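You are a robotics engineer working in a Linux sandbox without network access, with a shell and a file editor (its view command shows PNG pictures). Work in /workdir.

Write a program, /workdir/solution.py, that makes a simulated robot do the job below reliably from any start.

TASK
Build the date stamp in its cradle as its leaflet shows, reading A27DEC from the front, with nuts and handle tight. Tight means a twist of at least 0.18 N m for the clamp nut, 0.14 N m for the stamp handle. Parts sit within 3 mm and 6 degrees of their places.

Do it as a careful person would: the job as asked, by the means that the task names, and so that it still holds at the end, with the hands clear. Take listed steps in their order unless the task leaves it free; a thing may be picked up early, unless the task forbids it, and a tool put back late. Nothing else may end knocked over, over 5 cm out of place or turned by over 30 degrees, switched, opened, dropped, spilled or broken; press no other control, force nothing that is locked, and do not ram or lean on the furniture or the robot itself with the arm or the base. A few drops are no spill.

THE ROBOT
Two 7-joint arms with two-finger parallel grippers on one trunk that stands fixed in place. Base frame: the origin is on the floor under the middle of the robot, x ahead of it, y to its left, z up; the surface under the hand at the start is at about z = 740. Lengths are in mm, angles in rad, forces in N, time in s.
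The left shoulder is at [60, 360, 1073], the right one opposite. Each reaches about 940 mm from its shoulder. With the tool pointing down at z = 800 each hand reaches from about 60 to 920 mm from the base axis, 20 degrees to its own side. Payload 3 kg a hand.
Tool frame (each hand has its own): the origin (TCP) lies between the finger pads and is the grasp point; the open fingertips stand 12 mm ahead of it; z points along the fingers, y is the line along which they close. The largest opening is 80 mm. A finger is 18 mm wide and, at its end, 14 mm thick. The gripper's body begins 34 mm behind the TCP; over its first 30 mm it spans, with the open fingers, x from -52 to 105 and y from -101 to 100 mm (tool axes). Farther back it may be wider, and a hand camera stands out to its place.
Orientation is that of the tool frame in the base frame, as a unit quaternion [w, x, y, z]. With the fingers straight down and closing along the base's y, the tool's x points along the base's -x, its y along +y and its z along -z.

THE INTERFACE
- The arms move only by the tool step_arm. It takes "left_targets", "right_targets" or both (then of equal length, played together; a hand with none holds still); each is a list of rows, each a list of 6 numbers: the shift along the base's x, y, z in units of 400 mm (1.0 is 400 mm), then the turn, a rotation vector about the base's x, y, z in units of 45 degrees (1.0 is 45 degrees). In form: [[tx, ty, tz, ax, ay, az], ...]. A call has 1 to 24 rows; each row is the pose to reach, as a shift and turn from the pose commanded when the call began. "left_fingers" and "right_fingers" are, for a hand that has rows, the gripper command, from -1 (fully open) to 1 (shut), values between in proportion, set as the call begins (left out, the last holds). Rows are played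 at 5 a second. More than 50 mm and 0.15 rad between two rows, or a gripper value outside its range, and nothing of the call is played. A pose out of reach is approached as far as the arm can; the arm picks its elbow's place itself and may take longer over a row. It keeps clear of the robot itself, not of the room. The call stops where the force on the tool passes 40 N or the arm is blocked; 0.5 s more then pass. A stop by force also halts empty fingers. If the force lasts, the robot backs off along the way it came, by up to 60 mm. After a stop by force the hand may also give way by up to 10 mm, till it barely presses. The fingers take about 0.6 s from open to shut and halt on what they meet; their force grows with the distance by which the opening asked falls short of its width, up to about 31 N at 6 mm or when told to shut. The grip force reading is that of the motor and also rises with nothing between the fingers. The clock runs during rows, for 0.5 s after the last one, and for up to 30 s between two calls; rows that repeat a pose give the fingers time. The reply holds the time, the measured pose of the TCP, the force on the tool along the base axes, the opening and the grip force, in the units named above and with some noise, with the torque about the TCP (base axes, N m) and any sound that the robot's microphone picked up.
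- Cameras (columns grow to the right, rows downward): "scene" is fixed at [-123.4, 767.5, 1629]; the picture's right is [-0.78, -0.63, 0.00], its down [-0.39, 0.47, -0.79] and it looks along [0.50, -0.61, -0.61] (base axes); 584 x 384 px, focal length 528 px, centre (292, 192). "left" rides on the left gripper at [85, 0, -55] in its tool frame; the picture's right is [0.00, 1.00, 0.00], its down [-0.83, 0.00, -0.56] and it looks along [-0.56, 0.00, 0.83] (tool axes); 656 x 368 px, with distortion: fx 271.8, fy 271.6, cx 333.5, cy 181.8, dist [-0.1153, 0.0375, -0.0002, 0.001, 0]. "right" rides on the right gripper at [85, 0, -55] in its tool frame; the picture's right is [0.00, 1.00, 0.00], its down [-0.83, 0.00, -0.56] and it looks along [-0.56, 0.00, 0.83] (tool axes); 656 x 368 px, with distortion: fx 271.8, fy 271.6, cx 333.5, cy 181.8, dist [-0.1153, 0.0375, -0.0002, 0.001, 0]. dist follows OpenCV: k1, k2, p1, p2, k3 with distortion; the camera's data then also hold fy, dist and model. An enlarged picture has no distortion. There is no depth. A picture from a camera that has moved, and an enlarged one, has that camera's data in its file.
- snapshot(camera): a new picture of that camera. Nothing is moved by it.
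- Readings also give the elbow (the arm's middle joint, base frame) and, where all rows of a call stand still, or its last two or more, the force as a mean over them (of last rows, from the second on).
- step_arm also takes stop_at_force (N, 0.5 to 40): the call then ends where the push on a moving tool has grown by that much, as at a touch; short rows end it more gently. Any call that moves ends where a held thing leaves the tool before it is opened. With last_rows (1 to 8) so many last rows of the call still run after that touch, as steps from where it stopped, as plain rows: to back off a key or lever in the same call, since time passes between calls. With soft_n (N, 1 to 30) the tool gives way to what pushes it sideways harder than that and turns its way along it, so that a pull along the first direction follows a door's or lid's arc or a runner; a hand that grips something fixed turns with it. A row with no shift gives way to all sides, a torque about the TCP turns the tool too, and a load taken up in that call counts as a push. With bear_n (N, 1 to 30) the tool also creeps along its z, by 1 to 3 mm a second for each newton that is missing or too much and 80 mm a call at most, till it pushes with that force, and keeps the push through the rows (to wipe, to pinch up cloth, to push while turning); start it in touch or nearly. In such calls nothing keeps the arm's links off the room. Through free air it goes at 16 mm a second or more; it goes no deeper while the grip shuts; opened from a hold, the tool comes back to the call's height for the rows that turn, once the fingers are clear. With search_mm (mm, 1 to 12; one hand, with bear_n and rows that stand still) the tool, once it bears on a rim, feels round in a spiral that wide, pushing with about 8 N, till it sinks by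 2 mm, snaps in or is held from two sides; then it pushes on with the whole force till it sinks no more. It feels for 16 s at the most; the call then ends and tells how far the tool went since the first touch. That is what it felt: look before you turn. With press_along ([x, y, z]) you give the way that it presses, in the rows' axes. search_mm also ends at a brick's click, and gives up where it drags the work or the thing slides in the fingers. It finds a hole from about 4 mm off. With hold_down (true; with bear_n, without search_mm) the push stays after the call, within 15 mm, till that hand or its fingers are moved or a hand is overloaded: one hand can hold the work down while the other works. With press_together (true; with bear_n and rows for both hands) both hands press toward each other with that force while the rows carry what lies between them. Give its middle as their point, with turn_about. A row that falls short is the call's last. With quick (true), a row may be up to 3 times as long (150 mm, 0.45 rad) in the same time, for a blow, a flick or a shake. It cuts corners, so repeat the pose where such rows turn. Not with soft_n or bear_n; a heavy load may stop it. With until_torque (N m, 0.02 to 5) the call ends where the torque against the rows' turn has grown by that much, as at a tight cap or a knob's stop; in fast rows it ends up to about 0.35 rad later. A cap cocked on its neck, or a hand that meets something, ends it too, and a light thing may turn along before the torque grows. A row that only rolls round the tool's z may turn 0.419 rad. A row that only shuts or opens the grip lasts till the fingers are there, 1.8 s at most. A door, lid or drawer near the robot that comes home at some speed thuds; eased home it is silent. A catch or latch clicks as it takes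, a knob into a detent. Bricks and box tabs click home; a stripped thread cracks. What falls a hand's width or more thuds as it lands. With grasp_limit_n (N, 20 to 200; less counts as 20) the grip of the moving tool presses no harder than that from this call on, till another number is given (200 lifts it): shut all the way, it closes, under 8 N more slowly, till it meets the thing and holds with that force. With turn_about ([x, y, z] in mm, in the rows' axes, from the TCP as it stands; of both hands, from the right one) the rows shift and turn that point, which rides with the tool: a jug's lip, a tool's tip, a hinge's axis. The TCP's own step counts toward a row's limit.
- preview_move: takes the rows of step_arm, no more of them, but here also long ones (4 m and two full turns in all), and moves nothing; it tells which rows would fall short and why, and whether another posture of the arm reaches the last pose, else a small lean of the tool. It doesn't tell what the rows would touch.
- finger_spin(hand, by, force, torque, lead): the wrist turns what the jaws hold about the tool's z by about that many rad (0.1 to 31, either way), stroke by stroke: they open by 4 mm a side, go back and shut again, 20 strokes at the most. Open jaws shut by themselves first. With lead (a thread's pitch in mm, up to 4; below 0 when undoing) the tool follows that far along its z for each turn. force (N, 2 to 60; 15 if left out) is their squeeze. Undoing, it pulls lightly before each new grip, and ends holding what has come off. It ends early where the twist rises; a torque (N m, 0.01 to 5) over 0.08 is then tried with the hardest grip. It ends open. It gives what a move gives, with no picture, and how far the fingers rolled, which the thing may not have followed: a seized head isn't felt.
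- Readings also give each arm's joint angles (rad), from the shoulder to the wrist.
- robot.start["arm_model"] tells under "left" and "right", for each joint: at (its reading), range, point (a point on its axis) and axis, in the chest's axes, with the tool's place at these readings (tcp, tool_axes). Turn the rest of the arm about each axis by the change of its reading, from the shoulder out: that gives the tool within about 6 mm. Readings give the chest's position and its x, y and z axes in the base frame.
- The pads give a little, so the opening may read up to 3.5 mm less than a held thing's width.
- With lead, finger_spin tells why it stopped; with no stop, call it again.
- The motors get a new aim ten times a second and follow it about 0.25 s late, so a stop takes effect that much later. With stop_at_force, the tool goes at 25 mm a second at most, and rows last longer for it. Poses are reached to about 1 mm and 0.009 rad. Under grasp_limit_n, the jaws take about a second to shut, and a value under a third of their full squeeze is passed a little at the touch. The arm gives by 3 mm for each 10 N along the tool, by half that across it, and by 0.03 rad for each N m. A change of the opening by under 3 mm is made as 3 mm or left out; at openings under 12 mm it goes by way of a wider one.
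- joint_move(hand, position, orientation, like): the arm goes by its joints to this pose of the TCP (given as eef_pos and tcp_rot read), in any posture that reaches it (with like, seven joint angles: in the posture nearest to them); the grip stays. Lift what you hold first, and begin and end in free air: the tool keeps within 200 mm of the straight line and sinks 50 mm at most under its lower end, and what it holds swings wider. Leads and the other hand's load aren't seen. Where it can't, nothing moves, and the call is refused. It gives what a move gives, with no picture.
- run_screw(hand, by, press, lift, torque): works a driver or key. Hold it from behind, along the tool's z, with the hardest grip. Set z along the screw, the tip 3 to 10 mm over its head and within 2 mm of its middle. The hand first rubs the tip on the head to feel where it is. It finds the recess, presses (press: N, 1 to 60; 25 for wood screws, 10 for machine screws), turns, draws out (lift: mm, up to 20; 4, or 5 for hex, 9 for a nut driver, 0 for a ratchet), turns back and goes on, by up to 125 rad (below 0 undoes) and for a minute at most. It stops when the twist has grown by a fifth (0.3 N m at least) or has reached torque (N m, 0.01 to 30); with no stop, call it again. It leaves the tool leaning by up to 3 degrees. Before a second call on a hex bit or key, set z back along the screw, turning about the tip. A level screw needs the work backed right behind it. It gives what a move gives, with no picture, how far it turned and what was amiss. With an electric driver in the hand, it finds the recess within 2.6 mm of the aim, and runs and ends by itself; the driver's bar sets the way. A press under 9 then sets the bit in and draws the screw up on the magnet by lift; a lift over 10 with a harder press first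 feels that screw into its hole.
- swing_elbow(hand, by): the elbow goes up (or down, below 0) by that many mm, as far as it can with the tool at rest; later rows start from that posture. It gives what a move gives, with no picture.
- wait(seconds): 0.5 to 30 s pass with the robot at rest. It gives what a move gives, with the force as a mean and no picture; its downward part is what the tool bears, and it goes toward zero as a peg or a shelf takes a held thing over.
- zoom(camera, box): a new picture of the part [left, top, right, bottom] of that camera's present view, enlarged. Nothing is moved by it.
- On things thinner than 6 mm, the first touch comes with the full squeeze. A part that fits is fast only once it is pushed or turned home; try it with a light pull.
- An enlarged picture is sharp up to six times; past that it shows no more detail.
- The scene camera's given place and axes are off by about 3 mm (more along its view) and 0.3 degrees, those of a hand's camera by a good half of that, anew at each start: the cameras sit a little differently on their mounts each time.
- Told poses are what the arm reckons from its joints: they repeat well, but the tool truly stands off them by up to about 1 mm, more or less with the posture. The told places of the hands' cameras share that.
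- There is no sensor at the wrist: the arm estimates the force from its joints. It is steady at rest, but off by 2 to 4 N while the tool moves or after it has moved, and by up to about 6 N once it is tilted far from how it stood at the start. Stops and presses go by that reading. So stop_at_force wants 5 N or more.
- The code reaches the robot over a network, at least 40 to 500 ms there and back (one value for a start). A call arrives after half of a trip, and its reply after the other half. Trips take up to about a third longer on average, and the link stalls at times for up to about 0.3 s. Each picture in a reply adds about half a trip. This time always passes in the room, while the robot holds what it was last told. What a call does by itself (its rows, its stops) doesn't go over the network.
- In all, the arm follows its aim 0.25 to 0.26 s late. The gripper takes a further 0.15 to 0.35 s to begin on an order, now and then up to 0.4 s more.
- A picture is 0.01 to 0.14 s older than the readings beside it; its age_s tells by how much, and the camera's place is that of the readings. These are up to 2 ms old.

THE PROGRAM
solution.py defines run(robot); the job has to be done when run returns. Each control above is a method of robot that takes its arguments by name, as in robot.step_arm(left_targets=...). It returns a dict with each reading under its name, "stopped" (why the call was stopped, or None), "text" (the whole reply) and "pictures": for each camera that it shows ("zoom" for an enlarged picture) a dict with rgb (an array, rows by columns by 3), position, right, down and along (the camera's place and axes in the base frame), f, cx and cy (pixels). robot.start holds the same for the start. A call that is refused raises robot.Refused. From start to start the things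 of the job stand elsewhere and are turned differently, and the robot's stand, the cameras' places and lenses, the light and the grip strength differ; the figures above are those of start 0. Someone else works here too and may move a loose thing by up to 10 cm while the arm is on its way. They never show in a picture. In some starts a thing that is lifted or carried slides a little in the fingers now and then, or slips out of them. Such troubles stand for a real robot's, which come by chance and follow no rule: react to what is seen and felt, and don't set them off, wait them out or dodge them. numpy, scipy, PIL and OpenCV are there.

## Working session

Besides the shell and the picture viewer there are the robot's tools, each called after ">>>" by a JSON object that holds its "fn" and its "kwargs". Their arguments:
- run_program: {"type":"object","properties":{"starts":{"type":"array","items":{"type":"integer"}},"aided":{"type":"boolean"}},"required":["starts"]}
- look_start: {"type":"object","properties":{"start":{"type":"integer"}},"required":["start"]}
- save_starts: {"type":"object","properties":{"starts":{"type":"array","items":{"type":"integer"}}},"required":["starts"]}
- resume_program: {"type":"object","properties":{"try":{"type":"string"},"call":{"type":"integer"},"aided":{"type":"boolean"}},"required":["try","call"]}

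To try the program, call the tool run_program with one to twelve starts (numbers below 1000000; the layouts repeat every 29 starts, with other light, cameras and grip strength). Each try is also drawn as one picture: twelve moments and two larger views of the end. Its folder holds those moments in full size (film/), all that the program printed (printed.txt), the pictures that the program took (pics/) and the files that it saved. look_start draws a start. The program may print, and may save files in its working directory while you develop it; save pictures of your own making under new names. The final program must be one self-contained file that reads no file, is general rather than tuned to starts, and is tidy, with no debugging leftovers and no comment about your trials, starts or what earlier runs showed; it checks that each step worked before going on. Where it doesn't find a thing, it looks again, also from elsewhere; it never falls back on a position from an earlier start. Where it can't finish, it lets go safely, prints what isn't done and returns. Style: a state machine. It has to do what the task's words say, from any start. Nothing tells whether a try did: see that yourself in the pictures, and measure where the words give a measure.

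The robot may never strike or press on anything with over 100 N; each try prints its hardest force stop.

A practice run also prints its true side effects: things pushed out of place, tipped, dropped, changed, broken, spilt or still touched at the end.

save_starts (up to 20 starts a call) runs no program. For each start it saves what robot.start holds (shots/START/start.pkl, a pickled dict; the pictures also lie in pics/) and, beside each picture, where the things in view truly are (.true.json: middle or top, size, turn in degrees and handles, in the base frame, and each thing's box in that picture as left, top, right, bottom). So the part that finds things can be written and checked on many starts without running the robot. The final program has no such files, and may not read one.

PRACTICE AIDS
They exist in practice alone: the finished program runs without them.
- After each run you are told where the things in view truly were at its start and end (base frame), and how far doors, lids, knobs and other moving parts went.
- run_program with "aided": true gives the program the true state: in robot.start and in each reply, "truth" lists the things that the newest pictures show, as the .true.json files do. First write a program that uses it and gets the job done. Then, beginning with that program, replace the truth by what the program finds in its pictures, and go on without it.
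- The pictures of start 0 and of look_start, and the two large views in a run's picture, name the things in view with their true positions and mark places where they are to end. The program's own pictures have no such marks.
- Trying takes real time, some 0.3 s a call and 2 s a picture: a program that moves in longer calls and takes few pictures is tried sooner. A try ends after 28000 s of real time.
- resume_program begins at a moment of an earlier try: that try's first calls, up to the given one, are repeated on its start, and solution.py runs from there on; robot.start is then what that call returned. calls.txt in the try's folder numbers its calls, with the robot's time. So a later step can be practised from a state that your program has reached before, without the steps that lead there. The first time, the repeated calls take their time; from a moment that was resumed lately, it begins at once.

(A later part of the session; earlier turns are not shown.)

```bash
cd /workdir && wc -l src/* && cat src/g_job.py
```

```text
  178 src/a_geometry.py
  143 src/b_models.py
  256 src/c_fitting.py
  170 src/d_arm.py
  286 src/e_world.py
  253 src/f_planning.py
  544 src/g_job.py
 1830 total
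# ---------------------------------------------------------------------------
# The job
# ---------------------------------------------------------------------------

HOVER = 55.0          # height from which a part is seen last before it is taken
TOUCH_N = 8
MOST_TRIES = 16       # for one step of the leaflet
NEARLY_HOME = 2.0     # height under which a nut or the handle counts as run down


class State(enum.Enum):
    PREPARE = enum.auto()
    SURVEY = enum.auto()
    CHOOSE = enum.auto()
    SEARCH = enum.auto()
    INSPECT = enum.auto()
    PICK = enum.auto()
    CARRY = enum.auto()
    SET_DOWN = enum.auto()
    INSERT = enum.auto()
    VERIFY = enum.auto()
    GAUGE = enum.auto()
    SPIN = enum.auto()
    EASE = enum.auto()
    RECOVER = enum.auto()
    REVIEW = enum.auto()
    GIVE_UP = enum.auto()
    FINISH = enum.auto()


class Setback(Exception):
    """Something was seen or felt that was not as it should be."""


def expect(condition, otherwise):
    if not condition:
        raise Setback(otherwise)


class Seat:
    """Where a part belongs on its base.

    The two first meet at entry over that place; a threaded part can be lowered as far as lands.
    """

    def __init__(self, name, kind, base=None, offset=(0, 0, 0), entry=0, glyph=None,
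                 lands=0, pitch=0, twist=0):
        self.name, self.kind, self.glyph = name, kind, glyph
        self.base, self.offset, self.entry = base, shift(offset), entry
        self.lands, self.pitch, self.twist = lands, pitch, twist
        self.part, self.mate = None, self

    @property
    def pose(self):
        return (self.base.part or self.base).pose @ self.offset

    @property
    def height(self):
        """How far its part still has to go down."""
        return self.part.pose[2, 3] - self.pose[2, 3]


class Step:
    def __init__(self, verb, seat):
        self.verb, self.seat = verb, seat
        self.done, self.tries = False, 0


def leaflet_steps(cradle):
    """The leaflet's steps. The nuts are tightened in turns, or the cover would tip."""
    frame = Seat('type frame', FRAME_KIND, cradle, (0, 0, POCKET_Z), 10)
    types = [Seat(f'type {glyph}', TYPE_KINDS[GLYPHS[glyph][0]], frame,
                  ((slot - 2.5) * SLOT_PITCH, 0, TYPE_Z), FRAME_HEIGHT - TYPE_Z, glyph)
             for slot, glyph in enumerate(TEXT)]
    cover = Seat('clear cover', COVER_KIND, frame, (0, 0, COVER_Z), FRAME_STUD_TOP - COVER_Z)
    nuts = [Seat(f'{side} clamp nut', NUT_KIND, frame, (x, 0, NUT_Z), FRAME_STUD_TOP - NUT_Z,
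                 lands=7.3, pitch=1.25, twist=0.18)
            for side, x in (('right', STUD_X), ('left', -STUD_X))]
    nuts[1].mate, nuts[0].mate = nuts
    handle = Seat('stamp handle', HANDLE_KIND, cover, (0, 0, HANDLE_Z), COVER_STUD_TOP - HANDLE_Z,
                  lands=4.7, pitch=1.0, twist=0.14)
    return [*(Step('fit', seat) for seat in (frame, *types, cover)),
            *(Step(verb, nut) for nut in nuts for verb in ('fit', 'run down')),
            Step('tighten', nuts[1]),
            *(Step(verb, handle) for verb in ('fit', 'run down', 'tighten'))]


class Job:
    """The state machine: each state is the method of its name, which returns the next state."""

    def __init__(self, robot):
        self.robot = robot
        self.arms = [Arm(robot, side) for side in ('left', 'right')]
        self.world = World()
        self.planner = Planner(self.world, self.arms)
        self.cradle = Seat('cradle', CRADLE_KIND)
        self.steps = leaflet_steps(self.cradle)
        self.seats = [step.seat for step in self.steps if step.verb == 'fit']
        self.step = self.steps[0]
        self.arm = self.arms[0]   # the one at work; the other waits at its home
        self.part = None          # the part in work
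        self.grip = None          # how the arm has that part, while it does
        self.route = None         # the carry that is under way
        self.lost_at = None       # where a part went missing
        self.cleared = []         # parts that were moved out of the way
        self.eyes = []            # where the camera has looked from during this step
        self.surveys = 0
        self.tight = 0            # how many spins in a row have ended on the twist asked for

    def run(self):
        state = State.PREPARE
        while state:
            try:
                state = getattr(self, state.name.lower())()
            except (Setback, self.robot.Refused) as setback:
                print(f'{self.step.verb} the {self.step.seat.name}: {setback}')
                self.step.tries += 1
                self.planner.whim += 0.1
                state = {State.GIVE_UP: State.FINISH, State.FINISH: None}.get(
                    state, State.RECOVER if self.step.tries < MOST_TRIES else State.GIVE_UP)
        undone = [f'{step.verb} the {step.seat.name}' for step in self.steps if not step.done]
        print(f'Not done: {", ".join(dict.fromkeys(undone))}.' if undone else 'The stamp is built.')

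    # ----- moving and looking

    def move(self, *waypoints, **options):
        stopped = self.arm.move(*waypoints, **options)
        expect(not stopped, stopped)

    def swing_to(self, tool):
        stopped = self.arm.swing_to(tool)
        expect(not stopped, stopped)

    def feel_to(self, tool):
        """Go slowly to a pose or a touch; returns the height of the tool over that pose."""
        self.arm.move(tool, step=4, stop_at_force=TOUCH_N)
        return self.arm.tool[2, 3] - tool[2, 3]

    def travel(self, target, opening=None):
        """Go to a pose, high enough to pass over everything on the way."""
        points = hand_points(max(self.arm.opening, opening or 0))
        if self.grip:
            points = np.vstack([points, apply(inverse(self.grip.pose), self.part.shape.points)])
        way = np.array([self.arm.tool, *self.arm.path([target], step=15)])
        swept = apply_each(way, points)
        relief = Relief(self.world, self.grip and self.part)
        from_walls = relief.from_walls(swept).min(1)
        if from_walls.min() < min(*from_walls[[0, -1]], 10) - 5:
            tight = way[from_walls.argmin()]
            inward = shift(-45 * Y * np.sign(tight[1, 3]))
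            for stage in (inward @ self.arm.tool, inward @ target):
                self.travel(stage, opening)
        room = np.minimum(relief.headroom(swept, 18), swept[..., 2].min(1) - TABLE_Z - 40)
        level = (way[:, 2, 3] - room).max() + 12
        step = step_between(self.arm.tool, target)
        far = norm(step[:2]) > 60 or norm(step[3:]) > 0.3
        level += 15 * far
        if level > self.arm.tool[2, 3] + 2:
            self.move(at_least(self.arm.tool, level), step=25)
        over = at_least(target, level)
        if far:
            self.swing_to(over)
        self.move(over, target, step=30, opening=opening)

    def use(self, arm):
        if arm is not self.arm:
            self.travel(self.arm.home)
            self.arm = arm

    def go_and_look(self, spot, distance):
        """Bring a camera over a spot from a fresh side, and take in what lies round it."""
        choice = self.planner.viewpoint(spot, distance, self.arm, self.eyes)
        expect(choice, 'no camera can be brought to see it')
        self.use(choice[0])
        self.travel(choice[1], WIDEST)
        wide = self.arm.look_around()
        self.eyes.append(wide.eye)
        self.world.study([wide])
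        return wide

    def view_of(self, thing, margin=8):
        return self.world.among(self.arm.look_at(thing.surroundings(margin)), thing)

    def find_work(self):
        """Measure where the stamp stands for this camera, and move all of its parts along."""
        frame = self.seats[0].part
        if not frame:
            return
        pose, score = fit(FRAME, frame.pose, [self.view_of(frame)],
                          freedom((1.2, 1.2, 1.2), (0, 0, 0.6)))
        expect(score > 0.3, 'the frame is not seen in its place')
        correction = pose @ inverse(frame.pose)
        for seat in (self.cradle, *self.seats):
            if seat.part:
                seat.part.pose = correction @ seat.part.pose

    def is_holding(self):
        return bool(self.grip) and -4 < self.arm.opening - self.grip.width < 2

    def measure_grip(self):
        """See how the part sits in the fingers; returns how far its corners have moved there."""
        expect(self.is_holding(), 'the part has slipped out of the fingers')
        part, tool = self.part, self.arm.tool
        part.pose = tool @ inverse(self.grip.pose)
        before = part.corners
        part.pose, score = fit_held(part, tool, self.view_of(part, 12))
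        expect(score > 0.3, 'the part is not seen clearly in the fingers')
        self.grip = self.grip._replace(pose=inverse(part.pose) @ tool)
        return norm(part.corners - before, axis=1).max()

    def let_go(self):
        self.part.pose = self.arm.tool @ inverse(self.grip.pose)
        self.arm.set_fingers(self.grip.opening)
        self.grip = None
        self.move(raised(self.arm.tool, HOVER), step=15)

    def candidate(self):
        """The loose part that suits the present step; a type whose character is unread may."""
        seat = self.step.seat
        parts = [part for part in self.world.all_of(seat.kind)
                 if not part.fixed and part.glyph in (seat.glyph, None)]
        return min(parts, default=None, key=lambda part: (
            part.glyph != seat.glyph, part is not self.part, norm(part.centre - seat.pose[:3, 3])))

    def in_the_way(self):
        """A part that lies on the cradle, or that the growing stamp would put out of reach."""
        later = [Thing(seat.kind, seat.pose) for seat in self.seats[:-1]]
        for part in self.world.things:
            if (part.kind.name in HOLDS and not part.fixed and part not in self.cleared
                    and part is not self.candidate() and part.glyph in (*TEXT, None)):
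                points = abs(apply(inverse(self.cradle.part.pose) @ part.pose, part.shape.points))
                distance = (points[:, :2] - CRADLE.corners.max(0)[:2]).max(1).min()
                if distance < 0 or (distance < 110 and not self.seats[0].part
                                    and self.planner.hemmed_in(part, later)):
                    return part
        return None

    def goal(self):
        """Where the part in work is to go; None if it is only to be stood up or moved aside."""
        seat = self.step.seat
        wanted = self.part is self.candidate() and self.part.glyph == seat.glyph
        return seat.pose if wanted else None

    def reopen(self, seat):
        """Take note that a part is not in its seat after all."""
        self.lost_at = seat.part.centre
        self.world.things.remove(seat.part)
        seat.part = None
        for step in self.steps:
            step.done &= step.seat is not seat

    def seen_on(self, seat):
        """Whether a part is seen on its seat, or on the thread over it; takes note of its pose."""
        part, shape = seat.part, seat.kind.shape
        free, starts = freedom((0.8, 0.8, 1.5), (0.8, 0.4, 1), part.pose), [part.pose]
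        if seat.kind is COVER_KIND:
            shape, free = COVER_STUD, freedom((1, 1, 0))   # the plate hardly shows over the frame
        elif seat.pitch:
            free = freedom((0.8, 0.8, 2), (0.6, 0.6, 8))
            starts.append(part.pose @ turn(Z * 15 * DEG))
        view = self.world.among(self.arm.look_at(apply(part.pose, shape.bounds(8))), part)
        pose, score = max((fit(shape, start, [view], free) for start in starts),
                          key=lambda found: found[1])
        miss = step_between(seat.pose, pose)
        askew = np.arccos(min(pose[2, 2], 1)) if seat.pitch else norm(miss[3:])
        if score < 0.3 or norm(miss[:2]) > 2.2 or askew > 5 * DEG or not -2.5 < miss[2] < seat.lands + 2.5:
            return False
        part.pose = seat.pose if seat.glyph else pose
        return True

    def check_seat(self, seat):
        """Make sure that a part sits where it should, looking from other sides if need be."""
        for again in range(3):
            if again:
                self.go_and_look(seat.part.centre, 170 + 0.6 * seat.kind.radius)
                self.find_work()
            if self.seen_on(seat):
                return
        self.reopen(seat)
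        raise Setback(f'the {seat.name} does not sit as it should')

    def hover_over(self, part):
        """Bring open fingers over a nut or the handle on its stud; returns the pose to grip it."""
        grip = axial_grip(part.kind)
        tool = tool_pose(apply(part.pose, grip.pose[:3, 3]))
        self.use(min(self.arms, key=lambda arm: arm.strain(tool) + 0.3 * (arm is not self.arm)))
        self.travel(raised(tool, 45), grip.opening)
        return tool

    def screw(self, seat, drop, **options):
        """Turn a part some way down its thread, or up; returns whether it became tight."""
        tool = self.hover_over(seat.part)
        expect(self.feel_to(raised(tool, 16)) < 2.5 and self.feel_to(tool) < 2.5,
               'the fingers met something')
        reply = self.arm.read(self.robot.finger_spin(
            hand=self.arm.side, by=float(min(2 * np.pi * drop / seat.pitch, 31)),
            lead=float(np.copysign(seat.pitch, drop)), **options))
        sunk = np.copysign(reply['fingers rolled'], drop) * seat.pitch / (2 * np.pi)
        seat.part.pose = raised(seat.part.pose, -sunk)
        why = reply['stopped'] or ''
        slipped_at = re.search(r'about ([\d.]+) N m', why)
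        return 'torque asked for' in why or bool(slipped_at and float(slipped_at[1]) > 1.4 * seat.twist)

    # ----- the states

    def prepare(self):
        for self.arm in self.arms:
            self.swing_to(self.arm.home)
            self.arm.set_fingers(WIDEST)
            if not self.arm.calibrate():
                self.move(shift(200, -60 * self.arm.sign, 0) @ self.arm.home)
                self.arm.calibrate()
                self.move(self.arm.home)
        return State.SURVEY

    def survey(self):
        """Look over the whole table from above, each time from other places."""
        if self.world.table is not None:
            self.travel(self.arm.home)
        views, aside = [], (0, 60, 30)[self.surveys % 3]
        self.surveys += 1
        for self.arm in self.arms:
            own = []
            for x, y, tilt in ((490, 360, 21), (620, 360, 5), (620, 120, 5), (490, 120, 21)):
                eye = (x - aside / 2, self.arm.sign * (y - aside), 1140)
                tool = tool_pose(eye, 0, Y * (tilt - aside / 12) * DEG) @ shift(-MOUNT[:3, 3])
                self.move(tool, opening=WIDEST)
                own.append(self.arm.zoom(WIDE_FRAME))
            self.swing_to(self.arm.home)
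            self.arm.table_tint = table_tint(own)
            views += [view.sort_colours(self.arm.table_tint) for view in own]
        if self.world.table is None:
            self.world.map_table(views)
        self.world.study(views)
        if not self.cradle.part:
            expect(self.world.all_of(CRADLE_KIND), 'the cradle is not seen')
            cradle, = self.world.all_of(CRADLE_KIND)
            if cradle.pose[0, 1] < 0:
                cradle.pose = cradle.pose @ turn(Z * np.pi)
            self.go_and_look(cradle.centre, 230)
            cradle.pose, score = fit(CRADLE, cradle.pose, [self.view_of(cradle)],
                                     freedom((2.5, 2.5, 1.5), (0, 0, 1)))
            expect(score > 0.3, 'the cradle is not seen clearly')
            self.cradle.part = cradle
        return State.CHOOSE

    def choose(self):
        """Take up the first step that isn't done, and the part that has to be moved for it."""
        step = next((step for step in self.steps if not step.done), None)
        if step is None:
            return State.REVIEW
        if step is not self.step:
            self.step, self.eyes, self.tight, self.planner.whim = step, [], 0, 0.0
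        step.tries += 0.5
        if step.tries > MOST_TRIES:
            return State.GIVE_UP
        if self.lost_at is not None:
            return State.SEARCH
        if step.verb != 'fit':
            return State.GAUGE
        self.part = self.in_the_way() or self.candidate()
        if self.part is None:
            step.tries += 3
            return State.SURVEY
        return State.INSPECT

    def search(self):
        """Look round the place where a part went missing, from up to three sides."""
        spot, self.lost_at = np.r_[self.lost_at[:2], TABLE_Z + 10], None
        known = len(self.world.things)
        for distance in (270, 320, 320):
            self.go_and_look(spot, distance)
            if len(self.world.things) > known:
                break
        return State.CHOOSE

    def inspect(self):
        """See from nearby how the part lies, and plan how to move it."""
        part = self.part
        wide = self.go_and_look(part.centre, 160 + 0.6 * part.kind.radius)
        if part not in self.world.things:
            if len(self.world.all_of(part.kind)) < part.kind.count:
                self.lost_at = part.centre
            return State.CHOOSE
        if not self.world.locate(part, wide, self.arm.look_at(part.surroundings(14))):
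            self.world.things.remove(part)
            self.lost_at = part.centre
            return State.CHOOSE
        if part is not (self.in_the_way() or self.candidate()):
            return State.CHOOSE
        expect(part.glyph or part.kind.name != 'type' or part.pose[2, 2] < 0.9,
               'its character cannot be read from here')
        self.route = self.planner.carry(part, self.goal())
        expect(self.route, f'the {part.kind.name} cannot be taken as it lies')
        part.pose = self.route.start
        return State.PICK

    def pick(self):
        part, grip = self.part, self.route.grip
        self.use(self.route.arm)
        self.travel(raised(part.pose @ grip.pose, HOVER), grip.opening)
        tips = (2, 0.6) if part.kind is COVER_KIND else (0, 0)
        pose, score = fit(part.shape, part.pose, [self.view_of(part)],
                          np.vstack([freedom((1.3, 1.3, 1.2), (0, 0, 0.5 + 30 / part.kind.radius)),
                                     freedom((0, 0, 0), (*tips, 0), part.pose)]))
        expect(score > 0.65 * part.score and norm(step_between(part.pose, pose)[:3]) < 4,
               f'the {part.kind.name} is not as it was last seen')
        part.pose = pose
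        grasp = pose @ grip.pose
        back = shift(16 * unit(Z - grasp[2, 1] * grasp[:3, 1])) @ grasp
        expect(self.feel_to(back) < 2.5 and self.feel_to(grasp) < 2.5, 'the fingers met something')
        self.arm.set_fingers(0)
        self.grip = grip
        expect(self.is_holding(), 'the fingers did not close on the part as they should')
        self.move(raised(self.arm.tool, 40), step=10)
        self.measure_grip()
        return State.CARRY

    def carry(self):
        """Bring the part over its seat or a stopover, as suits the way that it is held."""
        self.route = self.planner.carry(self.part, self.goal(), (self.arm, self.grip))
        expect(self.route, 'there is no place to bring it as it is held')
        seat, end, gap = self.step.seat, self.route.end, 25
        if self.route.final:
            gap = seat.entry + 14
            if seat.pitch:   # keep the stud in sight, and the wrist free to start the thread
                roll = self.arm.posture(end @ self.grip.pose)[2]
                gap, end = gap + 16, end @ turn(Z * self.arm.sign * (ROLL_MIDDLE - roll))
        self.route = self.route._replace(end=end)
        self.travel(raised(end @ self.grip.pose, gap))
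        if self.measure_grip() > 1.5:
            self.step.tries += 0.5
            expect(self.step.tries < MOST_TRIES, 'the part keeps sliding in the fingers')
            return State.CARRY
        return State.INSERT if self.route.final else State.SET_DOWN

    def set_down(self):
        height = self.feel_to(raised(self.route.end @ self.grip.pose, -2)) - 2
        expect(height < 4, 'the part met something before the table')
        self.let_go()
        self.part.settle(self.part.centre + Z)
        self.cleared.append(self.part)
        return State.CHOOSE

    def insert(self):
        """Lower the part onto its seat, feeling round for the way in if it catches."""
        seat, arm = self.step.seat, self.arm
        way_round = inverse(seat.pose) @ self.route.end
        self.find_work()
        if seat.kind is HANDLE_KIND:
            expect(self.seen_on(seat.base), 'its stud is not seen')
        landed = raised(seat.pose @ way_round, seat.lands)
        home = landed @ self.grip.pose
        self.feel_to(raised(home, seat.entry - seat.lands + 3))
        if self.feel_to(raised(home, -5)) > 7.5 and self.is_holding():
            arm.play([arm.tool] * 3, bear_n=TOUCH_N, search_mm=3, press_along=[0, 0, -1])
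        expect(self.is_holding(), 'the part has slipped out of the fingers')
        height = arm.tool[2, 3] - home[2, 3]
        expect(abs(height) < 2.5, 'it did not go home')
        if seat.pitch:
            arm.play([raised(landed, height) @ turn(-Z * angle) @ self.grip.pose
                      for angle in np.arange(0, 2, 0.13)], bear_n=5)
        self.let_go()
        seat.part, self.part.fixed = self.part, True
        self.part.pose = raised(seat.pose, seat.lands)
        return State.VERIFY

    def verify(self):
        self.find_work()
        self.check_seat(self.step.seat)
        self.step.done = True
        return State.CHOOSE

    def gauge(self):
        """See how far down its stud a nut or the handle is."""
        step, seat = self.step, self.step.seat
        self.hover_over(seat.part)
        self.find_work()
        self.check_seat(seat)
        if self.tight and seat.height > NEARLY_HOME:
            return State.EASE
        step.done = self.tight >= 3 if step.verb == 'tighten' else seat.height < NEARLY_HOME
        if step.done:
            return State.CHOOSE
        step.tries += 1
        return State.SPIN if step.tries < MOST_TRIES else State.GIVE_UP

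    def spin(self):
        """Screw on; in tightening, a nut goes only a little lower than its mate, and then that does."""
        step, seat = self.step, self.step.seat
        drop = seat.height - NEARLY_HOME + 0.6
        if step.verb == 'tighten':
            step.seat = seat.mate
            drop = 3 if self.tight or seat.mate is seat else max(seat.height - seat.mate.height, 0) + 0.4
        self.tight = self.tight + 1 if self.screw(seat, drop, torque=1.7 * seat.twist) else 0
        return State.GAUGE

    def ease(self):
        """Undo the lower nut a little, since it may be levering the cover against the other."""
        seats = [seat for seat in (self.step.seat, self.step.seat.mate) if seat.part]
        self.tight = 0
        self.screw(min(seats, key=lambda seat: seat.height), -0.7, force=60)
        raise Setback('it was tight before it was down')

    def recover(self):
        """Get the hand clear, and go on from what it still holds."""
        if not self.cradle.part:
            return State.SURVEY
        if self.grip and not self.is_holding():
            self.lost_at = self.arm.tool[:3, 3]
            self.world.things.remove(self.part)
            self.arm.set_fingers(max(self.arm.opening, self.grip.width) + 2 * FINGER_GAP)
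            self.grip = None
        self.travel(self.arm.tool)
        if self.step.verb == 'fit' and self.step.seat.part:
            return State.VERIFY
        return State.CARRY if self.grip else State.CHOOSE

    def review(self):
        """Check every part of the finished stamp once more."""
        self.eyes = []
        self.go_and_look(self.seats[0].part.centre + 20 * Z, 220)
        self.find_work()
        for seat in self.seats:
            self.check_seat(seat)
        return State.FINISH

    def give_up(self):
        if self.is_holding():
            route = self.planner.carry(self.part, None, (self.arm, self.grip))
            if route:
                self.travel(raised(route.end @ self.grip.pose, 25))
            self.feel_to(raised(self.arm.tool, TABLE_Z - self.arm.tool[2, 3]))
            self.let_go()
        self.grip = None
        return State.FINISH

    def finish(self):
        if self.world.table is not None:
            self.travel(self.arm.home)


def run(robot):
    Job(robot).run()
```

```bash
cd /workdir && cat src/f_planning.py
```

```text
# ---------------------------------------------------------------------------
# Planning: which arm and which grip bring a part to its place, and by way of where
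# ---------------------------------------------------------------------------

FINGER_GAP = 5.0   # between an open pad and the part, where there is room

# A line along which the fingers can close on a part: its height, its yaw in degrees and its length.
Hold = namedtuple('Hold', 'z yaw width gap cost', defaults=(FINGER_GAP, 0))
Grip = namedtuple('Grip', 'pose width opening cost')     # pose: of the tool, in the part's frame
Carry = namedtuple('Carry', 'arm grip start end final')  # start, end: poses of the part

# The holds on each part, and how many turns about its z leave the part the same.
HOLDS = {
    'frame': ([Hold(8, 0, 40), Hold(8, 90, 2 * SLOT_PITCH + 2.5, gap=1.5, cost=1.5)], 2),
    'type': ([Hold(20, 0, 24), Hold(20, 90, 16), Hold(20, 180, 24), Hold(20, 270, 16)], 1),
    'cover': ([Hold(3, 0, 36), Hold(12.5, 0, 6), Hold(12.5, 90, 6)], 2),
    'nut': ([Hold(12, 0, 26)], 12),
    'handle': ([Hold(57, 0, 33.5)], 24),
}


def gripper_points():
    """Points on the gripper's body, its camera and the wrist, in tool axes."""
    outline = [(-20, 75, -34), (20, 75, -34), (-18, 101, -41), (18, 101, -41), (-52, 55, -43),
               (85, 30, -39), (105, 45, -59)]
    body = skin(np.vstack([box((x,), (-y, y), (z, -110)) for x, y, z in outline]), 10)
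    return np.vstack([body[body[:, 2] > -109], skin(lathe([(58, -100), (58, -270)], 12), 30)])


def finger_points(gap=FINGER_GAP):
    """Points on the space that the two fingers sweep as they close on a part of no width."""
    one = np.vstack([skin(box((-9, 9), (0.1, 14 + gap), (-6, 12)), 3.2),
                     skin(np.vstack([box((-9, 9), (5, 16 + gap), (-6,)),
                                     box((-11.5, 11.5), (12, 28 + gap), (-30,))]), 7)])
    return np.vstack([one, one * [1, -1, 1]])


GRIPPER_POINTS, FINGER_POINTS = gripper_points(), finger_points()
FINGER_SIDES = np.sign(FINGER_POINTS[:, 1:2])


def hand_points(width, fingers=FINGER_POINTS):
    return np.vstack([GRIPPER_POINTS, fingers + np.sign(fingers) * Y * width / 2])


@functools.lru_cache(maxsize=None)
def grips_on(kind):
    """Every way to hold a part; it costs more the less the pads bear or the camera sees."""
    grips = []
    for z, yaw, width, gap, cost in HOLDS[kind.name][0]:
        pad = box(np.arange(-8, 9), (width / 2 - 0.8,), np.arange(-5.5, 11))
        hand = hand_points(width + 2, finger_points(gap - 1))
        for lean, depth in itertools.product(range(-180, 180, 10), range(0, 15, 2)):
            pose = shift(0, 0, z) @ turn(Z * yaw * DEG) @ turn(Y * lean * DEG) @ raised(DOWN, depth)
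            area = (kind.shape.clearance(apply(pose, pad)) < 0).sum()
            if area > min(60, 4 * width) and kind.shape.clearance(apply(pose, hand)).min() > 0.9:
                end_on = kind is HANDLE_KIND and pose[2, :3] @ unit(MOUNT[:3, 3]) > np.cos(22 * DEG)
                grips.append(Grip(pose, width, width + 2 * gap, cost + 40 / area + 0.5 * end_on))
    return grips


def axial_grip(kind):
    return min((grip for grip in grips_on(kind) if grip.pose[2, 2] < -0.999 and grip.pose[2, 3] > 15),
               key=lambda grip: grip.cost)


class Relief:
    """Heights of the things on the table, on a 1 mm grid."""

    CORNER, SIZE = np.array([0, -800]), np.array([1300, 1600])

    def __init__(self, world, without=None, besides=()):
        self.world = world
        heights = np.full(self.SIZE, TABLE_Z, np.float32)
        for thing in (*world.things, *besides):
            if thing is not without:
                low, high = thing.corners.min(0).astype(int), thing.corners.max(0) + 1
                floor = np.mgrid[low[0]:high[0], low[1]:high[1], TABLE_Z:TABLE_Z + 1].reshape(3, -1).T
                eye = apply(inverse(thing.pose), thing.centre * [1, 1, 0] + 5e5 * Z)
                tops = 5e5 - thing.shape.cast(eye, unit(apply(inverse(thing.pose), floor) - eye))[0]
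                cells = self.cells(floor)
                heights.flat[cells] = np.maximum(heights.flat[cells], tops)
        self.widened = {0: heights}

    def cells(self, points):
        x, y = (np.clip(np.int32(points[..., k] + (0.5 - self.CORNER[k])), 0, self.SIZE[k] - 1)
                for k in (0, 1))
        return x * self.SIZE[1] + y

    def headroom(self, points, margin):
        """How far a set of points is above whatever lies within a margin of it."""
        if margin not in self.widened:
            self.widened[margin] = ndimage.maximum_filter(self.widened[0], 2 * margin + 1)
        return (points[..., 2] - self.widened[margin].ravel()[self.cells(points)]).min(-1)

    def crowding(self, tools, widths, slack=0):
        """How near the hand comes to things at tool poses; infinite where it would touch."""
        spread = widths[:, None, None] / 2 * tools[:, None, :3, 1]
        fingers = apply_each(tools, FINGER_POINTS) + FINGER_SIDES * spread
        body = apply_each(tools, GRIPPER_POINTS)
        wrist = tools[:, :3, 3] - TOOL_LENGTH * tools[:, :3, 2]
        from_walls = np.minimum(self.from_walls(wrist) - 100, self.from_walls(body).min(-1))
        return (0.1 * ramp(self.headroom(fingers, 0 if slack else 1) + slack, 3, 0.5)
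                + 0.4 * ramp(self.headroom(body, 6 - slack) + slack, 15, 3)
                + 0.3 * (self.headroom(fingers, 4) < -slack) + 0.3 * (self.headroom(body, 16) < 0)
                + 0.5 * ramp(from_walls + slack, 40, 0))

    def from_walls(self, points):
        """Distance from the table's sides and back, beyond which the room may be in the way."""
        (_, right), (back, left) = self.world.table
        return np.min([points[..., 1] - right, left - points[..., 1], back - points[..., 0]], axis=0)

    def free_spots(self, count=7):
        """Roomy places on the table, by preference near the middle of the robot's reach."""
        x, y = np.indices(self.SIZE) + self.CORNER[:, None, None]
        bare = (self.widened[0] == TABLE_Z) & (self.world.inland(np.dstack([x, y])) > 0)
        room = cv2.distanceTransform(np.uint8(bare), cv2.DIST_L2, 3)
        worth = np.minimum(room, 100) - 0.1 * abs(y) - 0.2 * np.maximum(abs(x - 540) - 80, 0)
        worth[(room < 30) | (self.from_walls(np.dstack([x, y])) < 160)] = -np.inf
        for _ in range(count):
            best = worth.argmax()
            yield np.array([x.flat[best], y.flat[best], TABLE_Z])
            worth[np.hypot(x - x.flat[best], y - y.flat[best]) < 110] = -np.inf


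class Planner:
    def __init__(self, world, arms):
        self.world, self.arms = world, arms
        self.random = np.random.default_rng(0)
        self.whim = 0.0   # size of a random cost, so that a retry goes another way

    def efforts(self, relief, tools, widths, slack=0):
        """Cost of tool poses, for each arm along the last axis."""
        shape = tools.shape[:-2]
        tools, widths = tools.reshape(-1, 4, 4), np.broadcast_to(widths, shape).ravel()
        tilt, cant = np.arccos(np.clip(-tools[:, 2, 2], -1, 1)), abs(tools[:, 2, 1])
        costs = 0.4 * (tilt + ramp(tilt / DEG, 45, 62 + slack) + ramp(cant, 0, 0.55))
        costs = costs[:, None] + self.whim * self.random.random((len(tools), len(self.arms)))
        left = np.flatnonzero(costs[:, 0] < np.inf)
        costs[left] += 0.7 * np.transpose([arm.strain(tools[left], 2 * slack) for arm in self.arms])
        left = np.flatnonzero(costs.min(1) < np.inf)
        for some in np.array_split(left, len(left) // 200 + 1):
            costs[some] += relief.crowding(tools[some], widths[some], slack)[:, None]
        return costs.reshape(*shape, -1)

    def holding(self, relief, kind, poses, grips, slack=0):
        """Cost by pose, grip and arm of holding a part, and the turn about its z that is best."""
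        angles = np.linspace(0, 2 * np.pi, HOLDS[kind.name][1], endpoint=False)
        held = np.array([[turn(Z * angle) @ grip.pose for grip in grips] for angle in angles])
        costs = self.efforts(relief, np.array(poses)[:, None, None] @ held,
                             [grip.width for grip in grips], slack)
        return costs.min(1), angles[costs.argmin(1)]

    def stopovers(self, relief, part):
        """Poses on the table at which a part can be set down and taken anew, with their costs."""
        kind, tilt = part.kind, np.arccos(np.clip(part.pose[2, 2], -1, 1)) / DEG
        ways = [(np.eye(4), 1.0)]
        if tilt > 45:
            ways.append((max(kind.rests, key=lambda rest: abs(rest[2, :2]) @ abs(part.pose[2, :2])
                             + rest[2, 2] * part.pose[2, 2]), 1.0))
            ways.append((ways[-1][0] @ turn(Z * np.pi), 1.0))
            if kind.name in ('type', 'nut'):
                ways += [(kind.laid(turn(Y * side * tip * DEG)), 1.6) for side in (-1, 1)
                         for tip in (11, 101) if tip < tilt - 30]
        points = skin(kind.shape.bounds(), 12)
        for spot, (way, cost) in itertools.product(relief.free_spots(), ways):
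            span = 2 * np.pi / (HOLDS[kind.name][1] if way[2, 2] == 1 else 1)
            for yaw in np.arange(0, span - 1e-6, np.pi / 4):
                pose = shift(spot) @ turn(Z * yaw) @ way
                placed = apply(pose, points)
                sunk = placed[:, 2].min() - TABLE_Z - 0.5
                if relief.headroom(placed, 12) > sunk and self.world.inland(placed).min() > 20:
                    yield pose, cost + 0.4 * (relief.headroom(placed, 30) < sunk)

    def hemmed_in(self, part, later):
        """Whether things that are to come later would make a part much harder to take."""
        now, then = (self.holding(Relief(self.world, part, besides), part.kind, [part.pose],
                                  grips_on(part.kind))[0].min() for besides in ((), later))
        return then > now + 0.4

    def carry(self, part, goal, held=None):
        """The first of the carries that bring a part to its goal, or with no goal to stand free.

        held is the arm and the grip that have it already, if any do.
        """
        relief = Relief(self.world, part)
        ends = [] if goal is None else [(goal, 0.0)]
        cost, carry = self.cheapest(relief, part, ends, True, held)
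        if cost > 1.5:
            ends += self.stopovers(relief, part)
            cost, carry = self.cheapest(relief, part, ends, goal is not None, held)
        return carry

    def cheapest(self, relief, part, ends, to_goal, held):
        """Cost and first carry of the best way over (pose, toll) pairs; the goal comes first."""
        def placing(costs, grips):
            costs = costs.copy()
            if to_goal:
                costs[0] += np.array([[self.awkwardness(kind, grip)] for grip in grips])
            return costs

        if not ends:
            return np.inf, None
        kind, grips = part.kind, grips_on(part.kind)
        poses, tolls = map(np.array, zip(*ends))
        costs, turns = self.holding(relief, kind, [*poses, part.pose], grips)
        take, put = costs + [[grip.cost] for grip in grips], placing(costs[:-1], grips)
        arrived = np.arange(len(poses)) == 0 if to_goal else poses[:, 2, 2] > 0.9
        to_go = np.where(arrived, tolls, np.inf)
        for _ in range(3):
            onward = (put + to_go[:, None, None]).min(0)
            to_go = np.minimum(to_go, tolls + (take[:-1] + onward).min((1, 2)))
        first, first_turns = take[-1], turns[-1]
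        if held:
            grips = [held[1]]
            costs, turns = self.holding(relief, kind, poses, grips, slack=2)
            put = placing(costs, grips)
            first = np.array([[0 if arm is held[0] else np.inf for arm in self.arms]])
            first_turns = np.zeros(first.shape)
        total = first + put + to_go[:, None, None]
        end, grip, arm = np.unravel_index(total.argmin(), total.shape)
        if total.min() == np.inf:
            return np.inf, None
        return total.min(), Carry(self.arms[arm], grips[grip],
                                  part.pose @ turn(Z * first_turns[grip, arm]),
                                  poses[end] @ turn(Z * turns[end, grip, arm]), to_goal and end == 0)

    @staticmethod
    def awkwardness(kind, grip):
        """Cost of fitting a part with a grip; what is screwed on must be held along its axis."""
        lean = norm(tilt_of(grip.pose)) / DEG
        if kind.name in ('nut', 'handle'):
            return 0 if lean < 2.5 and norm(inverse(grip.pose)[:2, 3]) < 1.5 else np.inf
        return ramp(lean, 0, 33) + ramp(abs(grip.pose[0, 3]), 15, 40)

    def viewpoint(self, spot, distance, favoured, earlier):
        """An arm and a tool pose that give a clear view of a spot, away from earlier eyes."""
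        aim = shift(-apply(MOUNT, (0, -0.12 * distance, distance)))
        tilts = [np.zeros(3), *ring(15 * DEG, 0, 8), *ring(30 * DEG, 0, 8)]
        tools = np.array([tool_pose(spot, yaw * DEG, tilt) @ aim
                          for yaw in range(0, 360, 30) for tilt in tilts])
        relief = Relief(self.world)
        eyes = (tools @ MOUNT)[:, :3, 3]
        sights = unit(eyes - spot)
        lines = spot + sights[:, None] * np.arange(40, distance, 4)[:, None]
        costs = (0.5 * (relief.headroom(lines, 16) < 0) + 0.1 * sights[:, 0]
                 + (np.arccos(sights[:, 2]) / (30 * DEG) - 1) ** 2)
        for eye in earlier:
            costs += 0.7 * np.maximum(1 - norm(eyes - eye, axis=1) / (0.7 * distance), 0)
        costs = (costs[:, None] + self.efforts(relief, shift(0, 0, -20) @ tools, WIDEST)
                 + [0 if arm is favoured else 0.15 for arm in self.arms])
        best, arm = np.unravel_index(costs.argmin(), costs.shape)
        return (self.arms[arm], tools[best]) if costs.min() < np.inf else None
```

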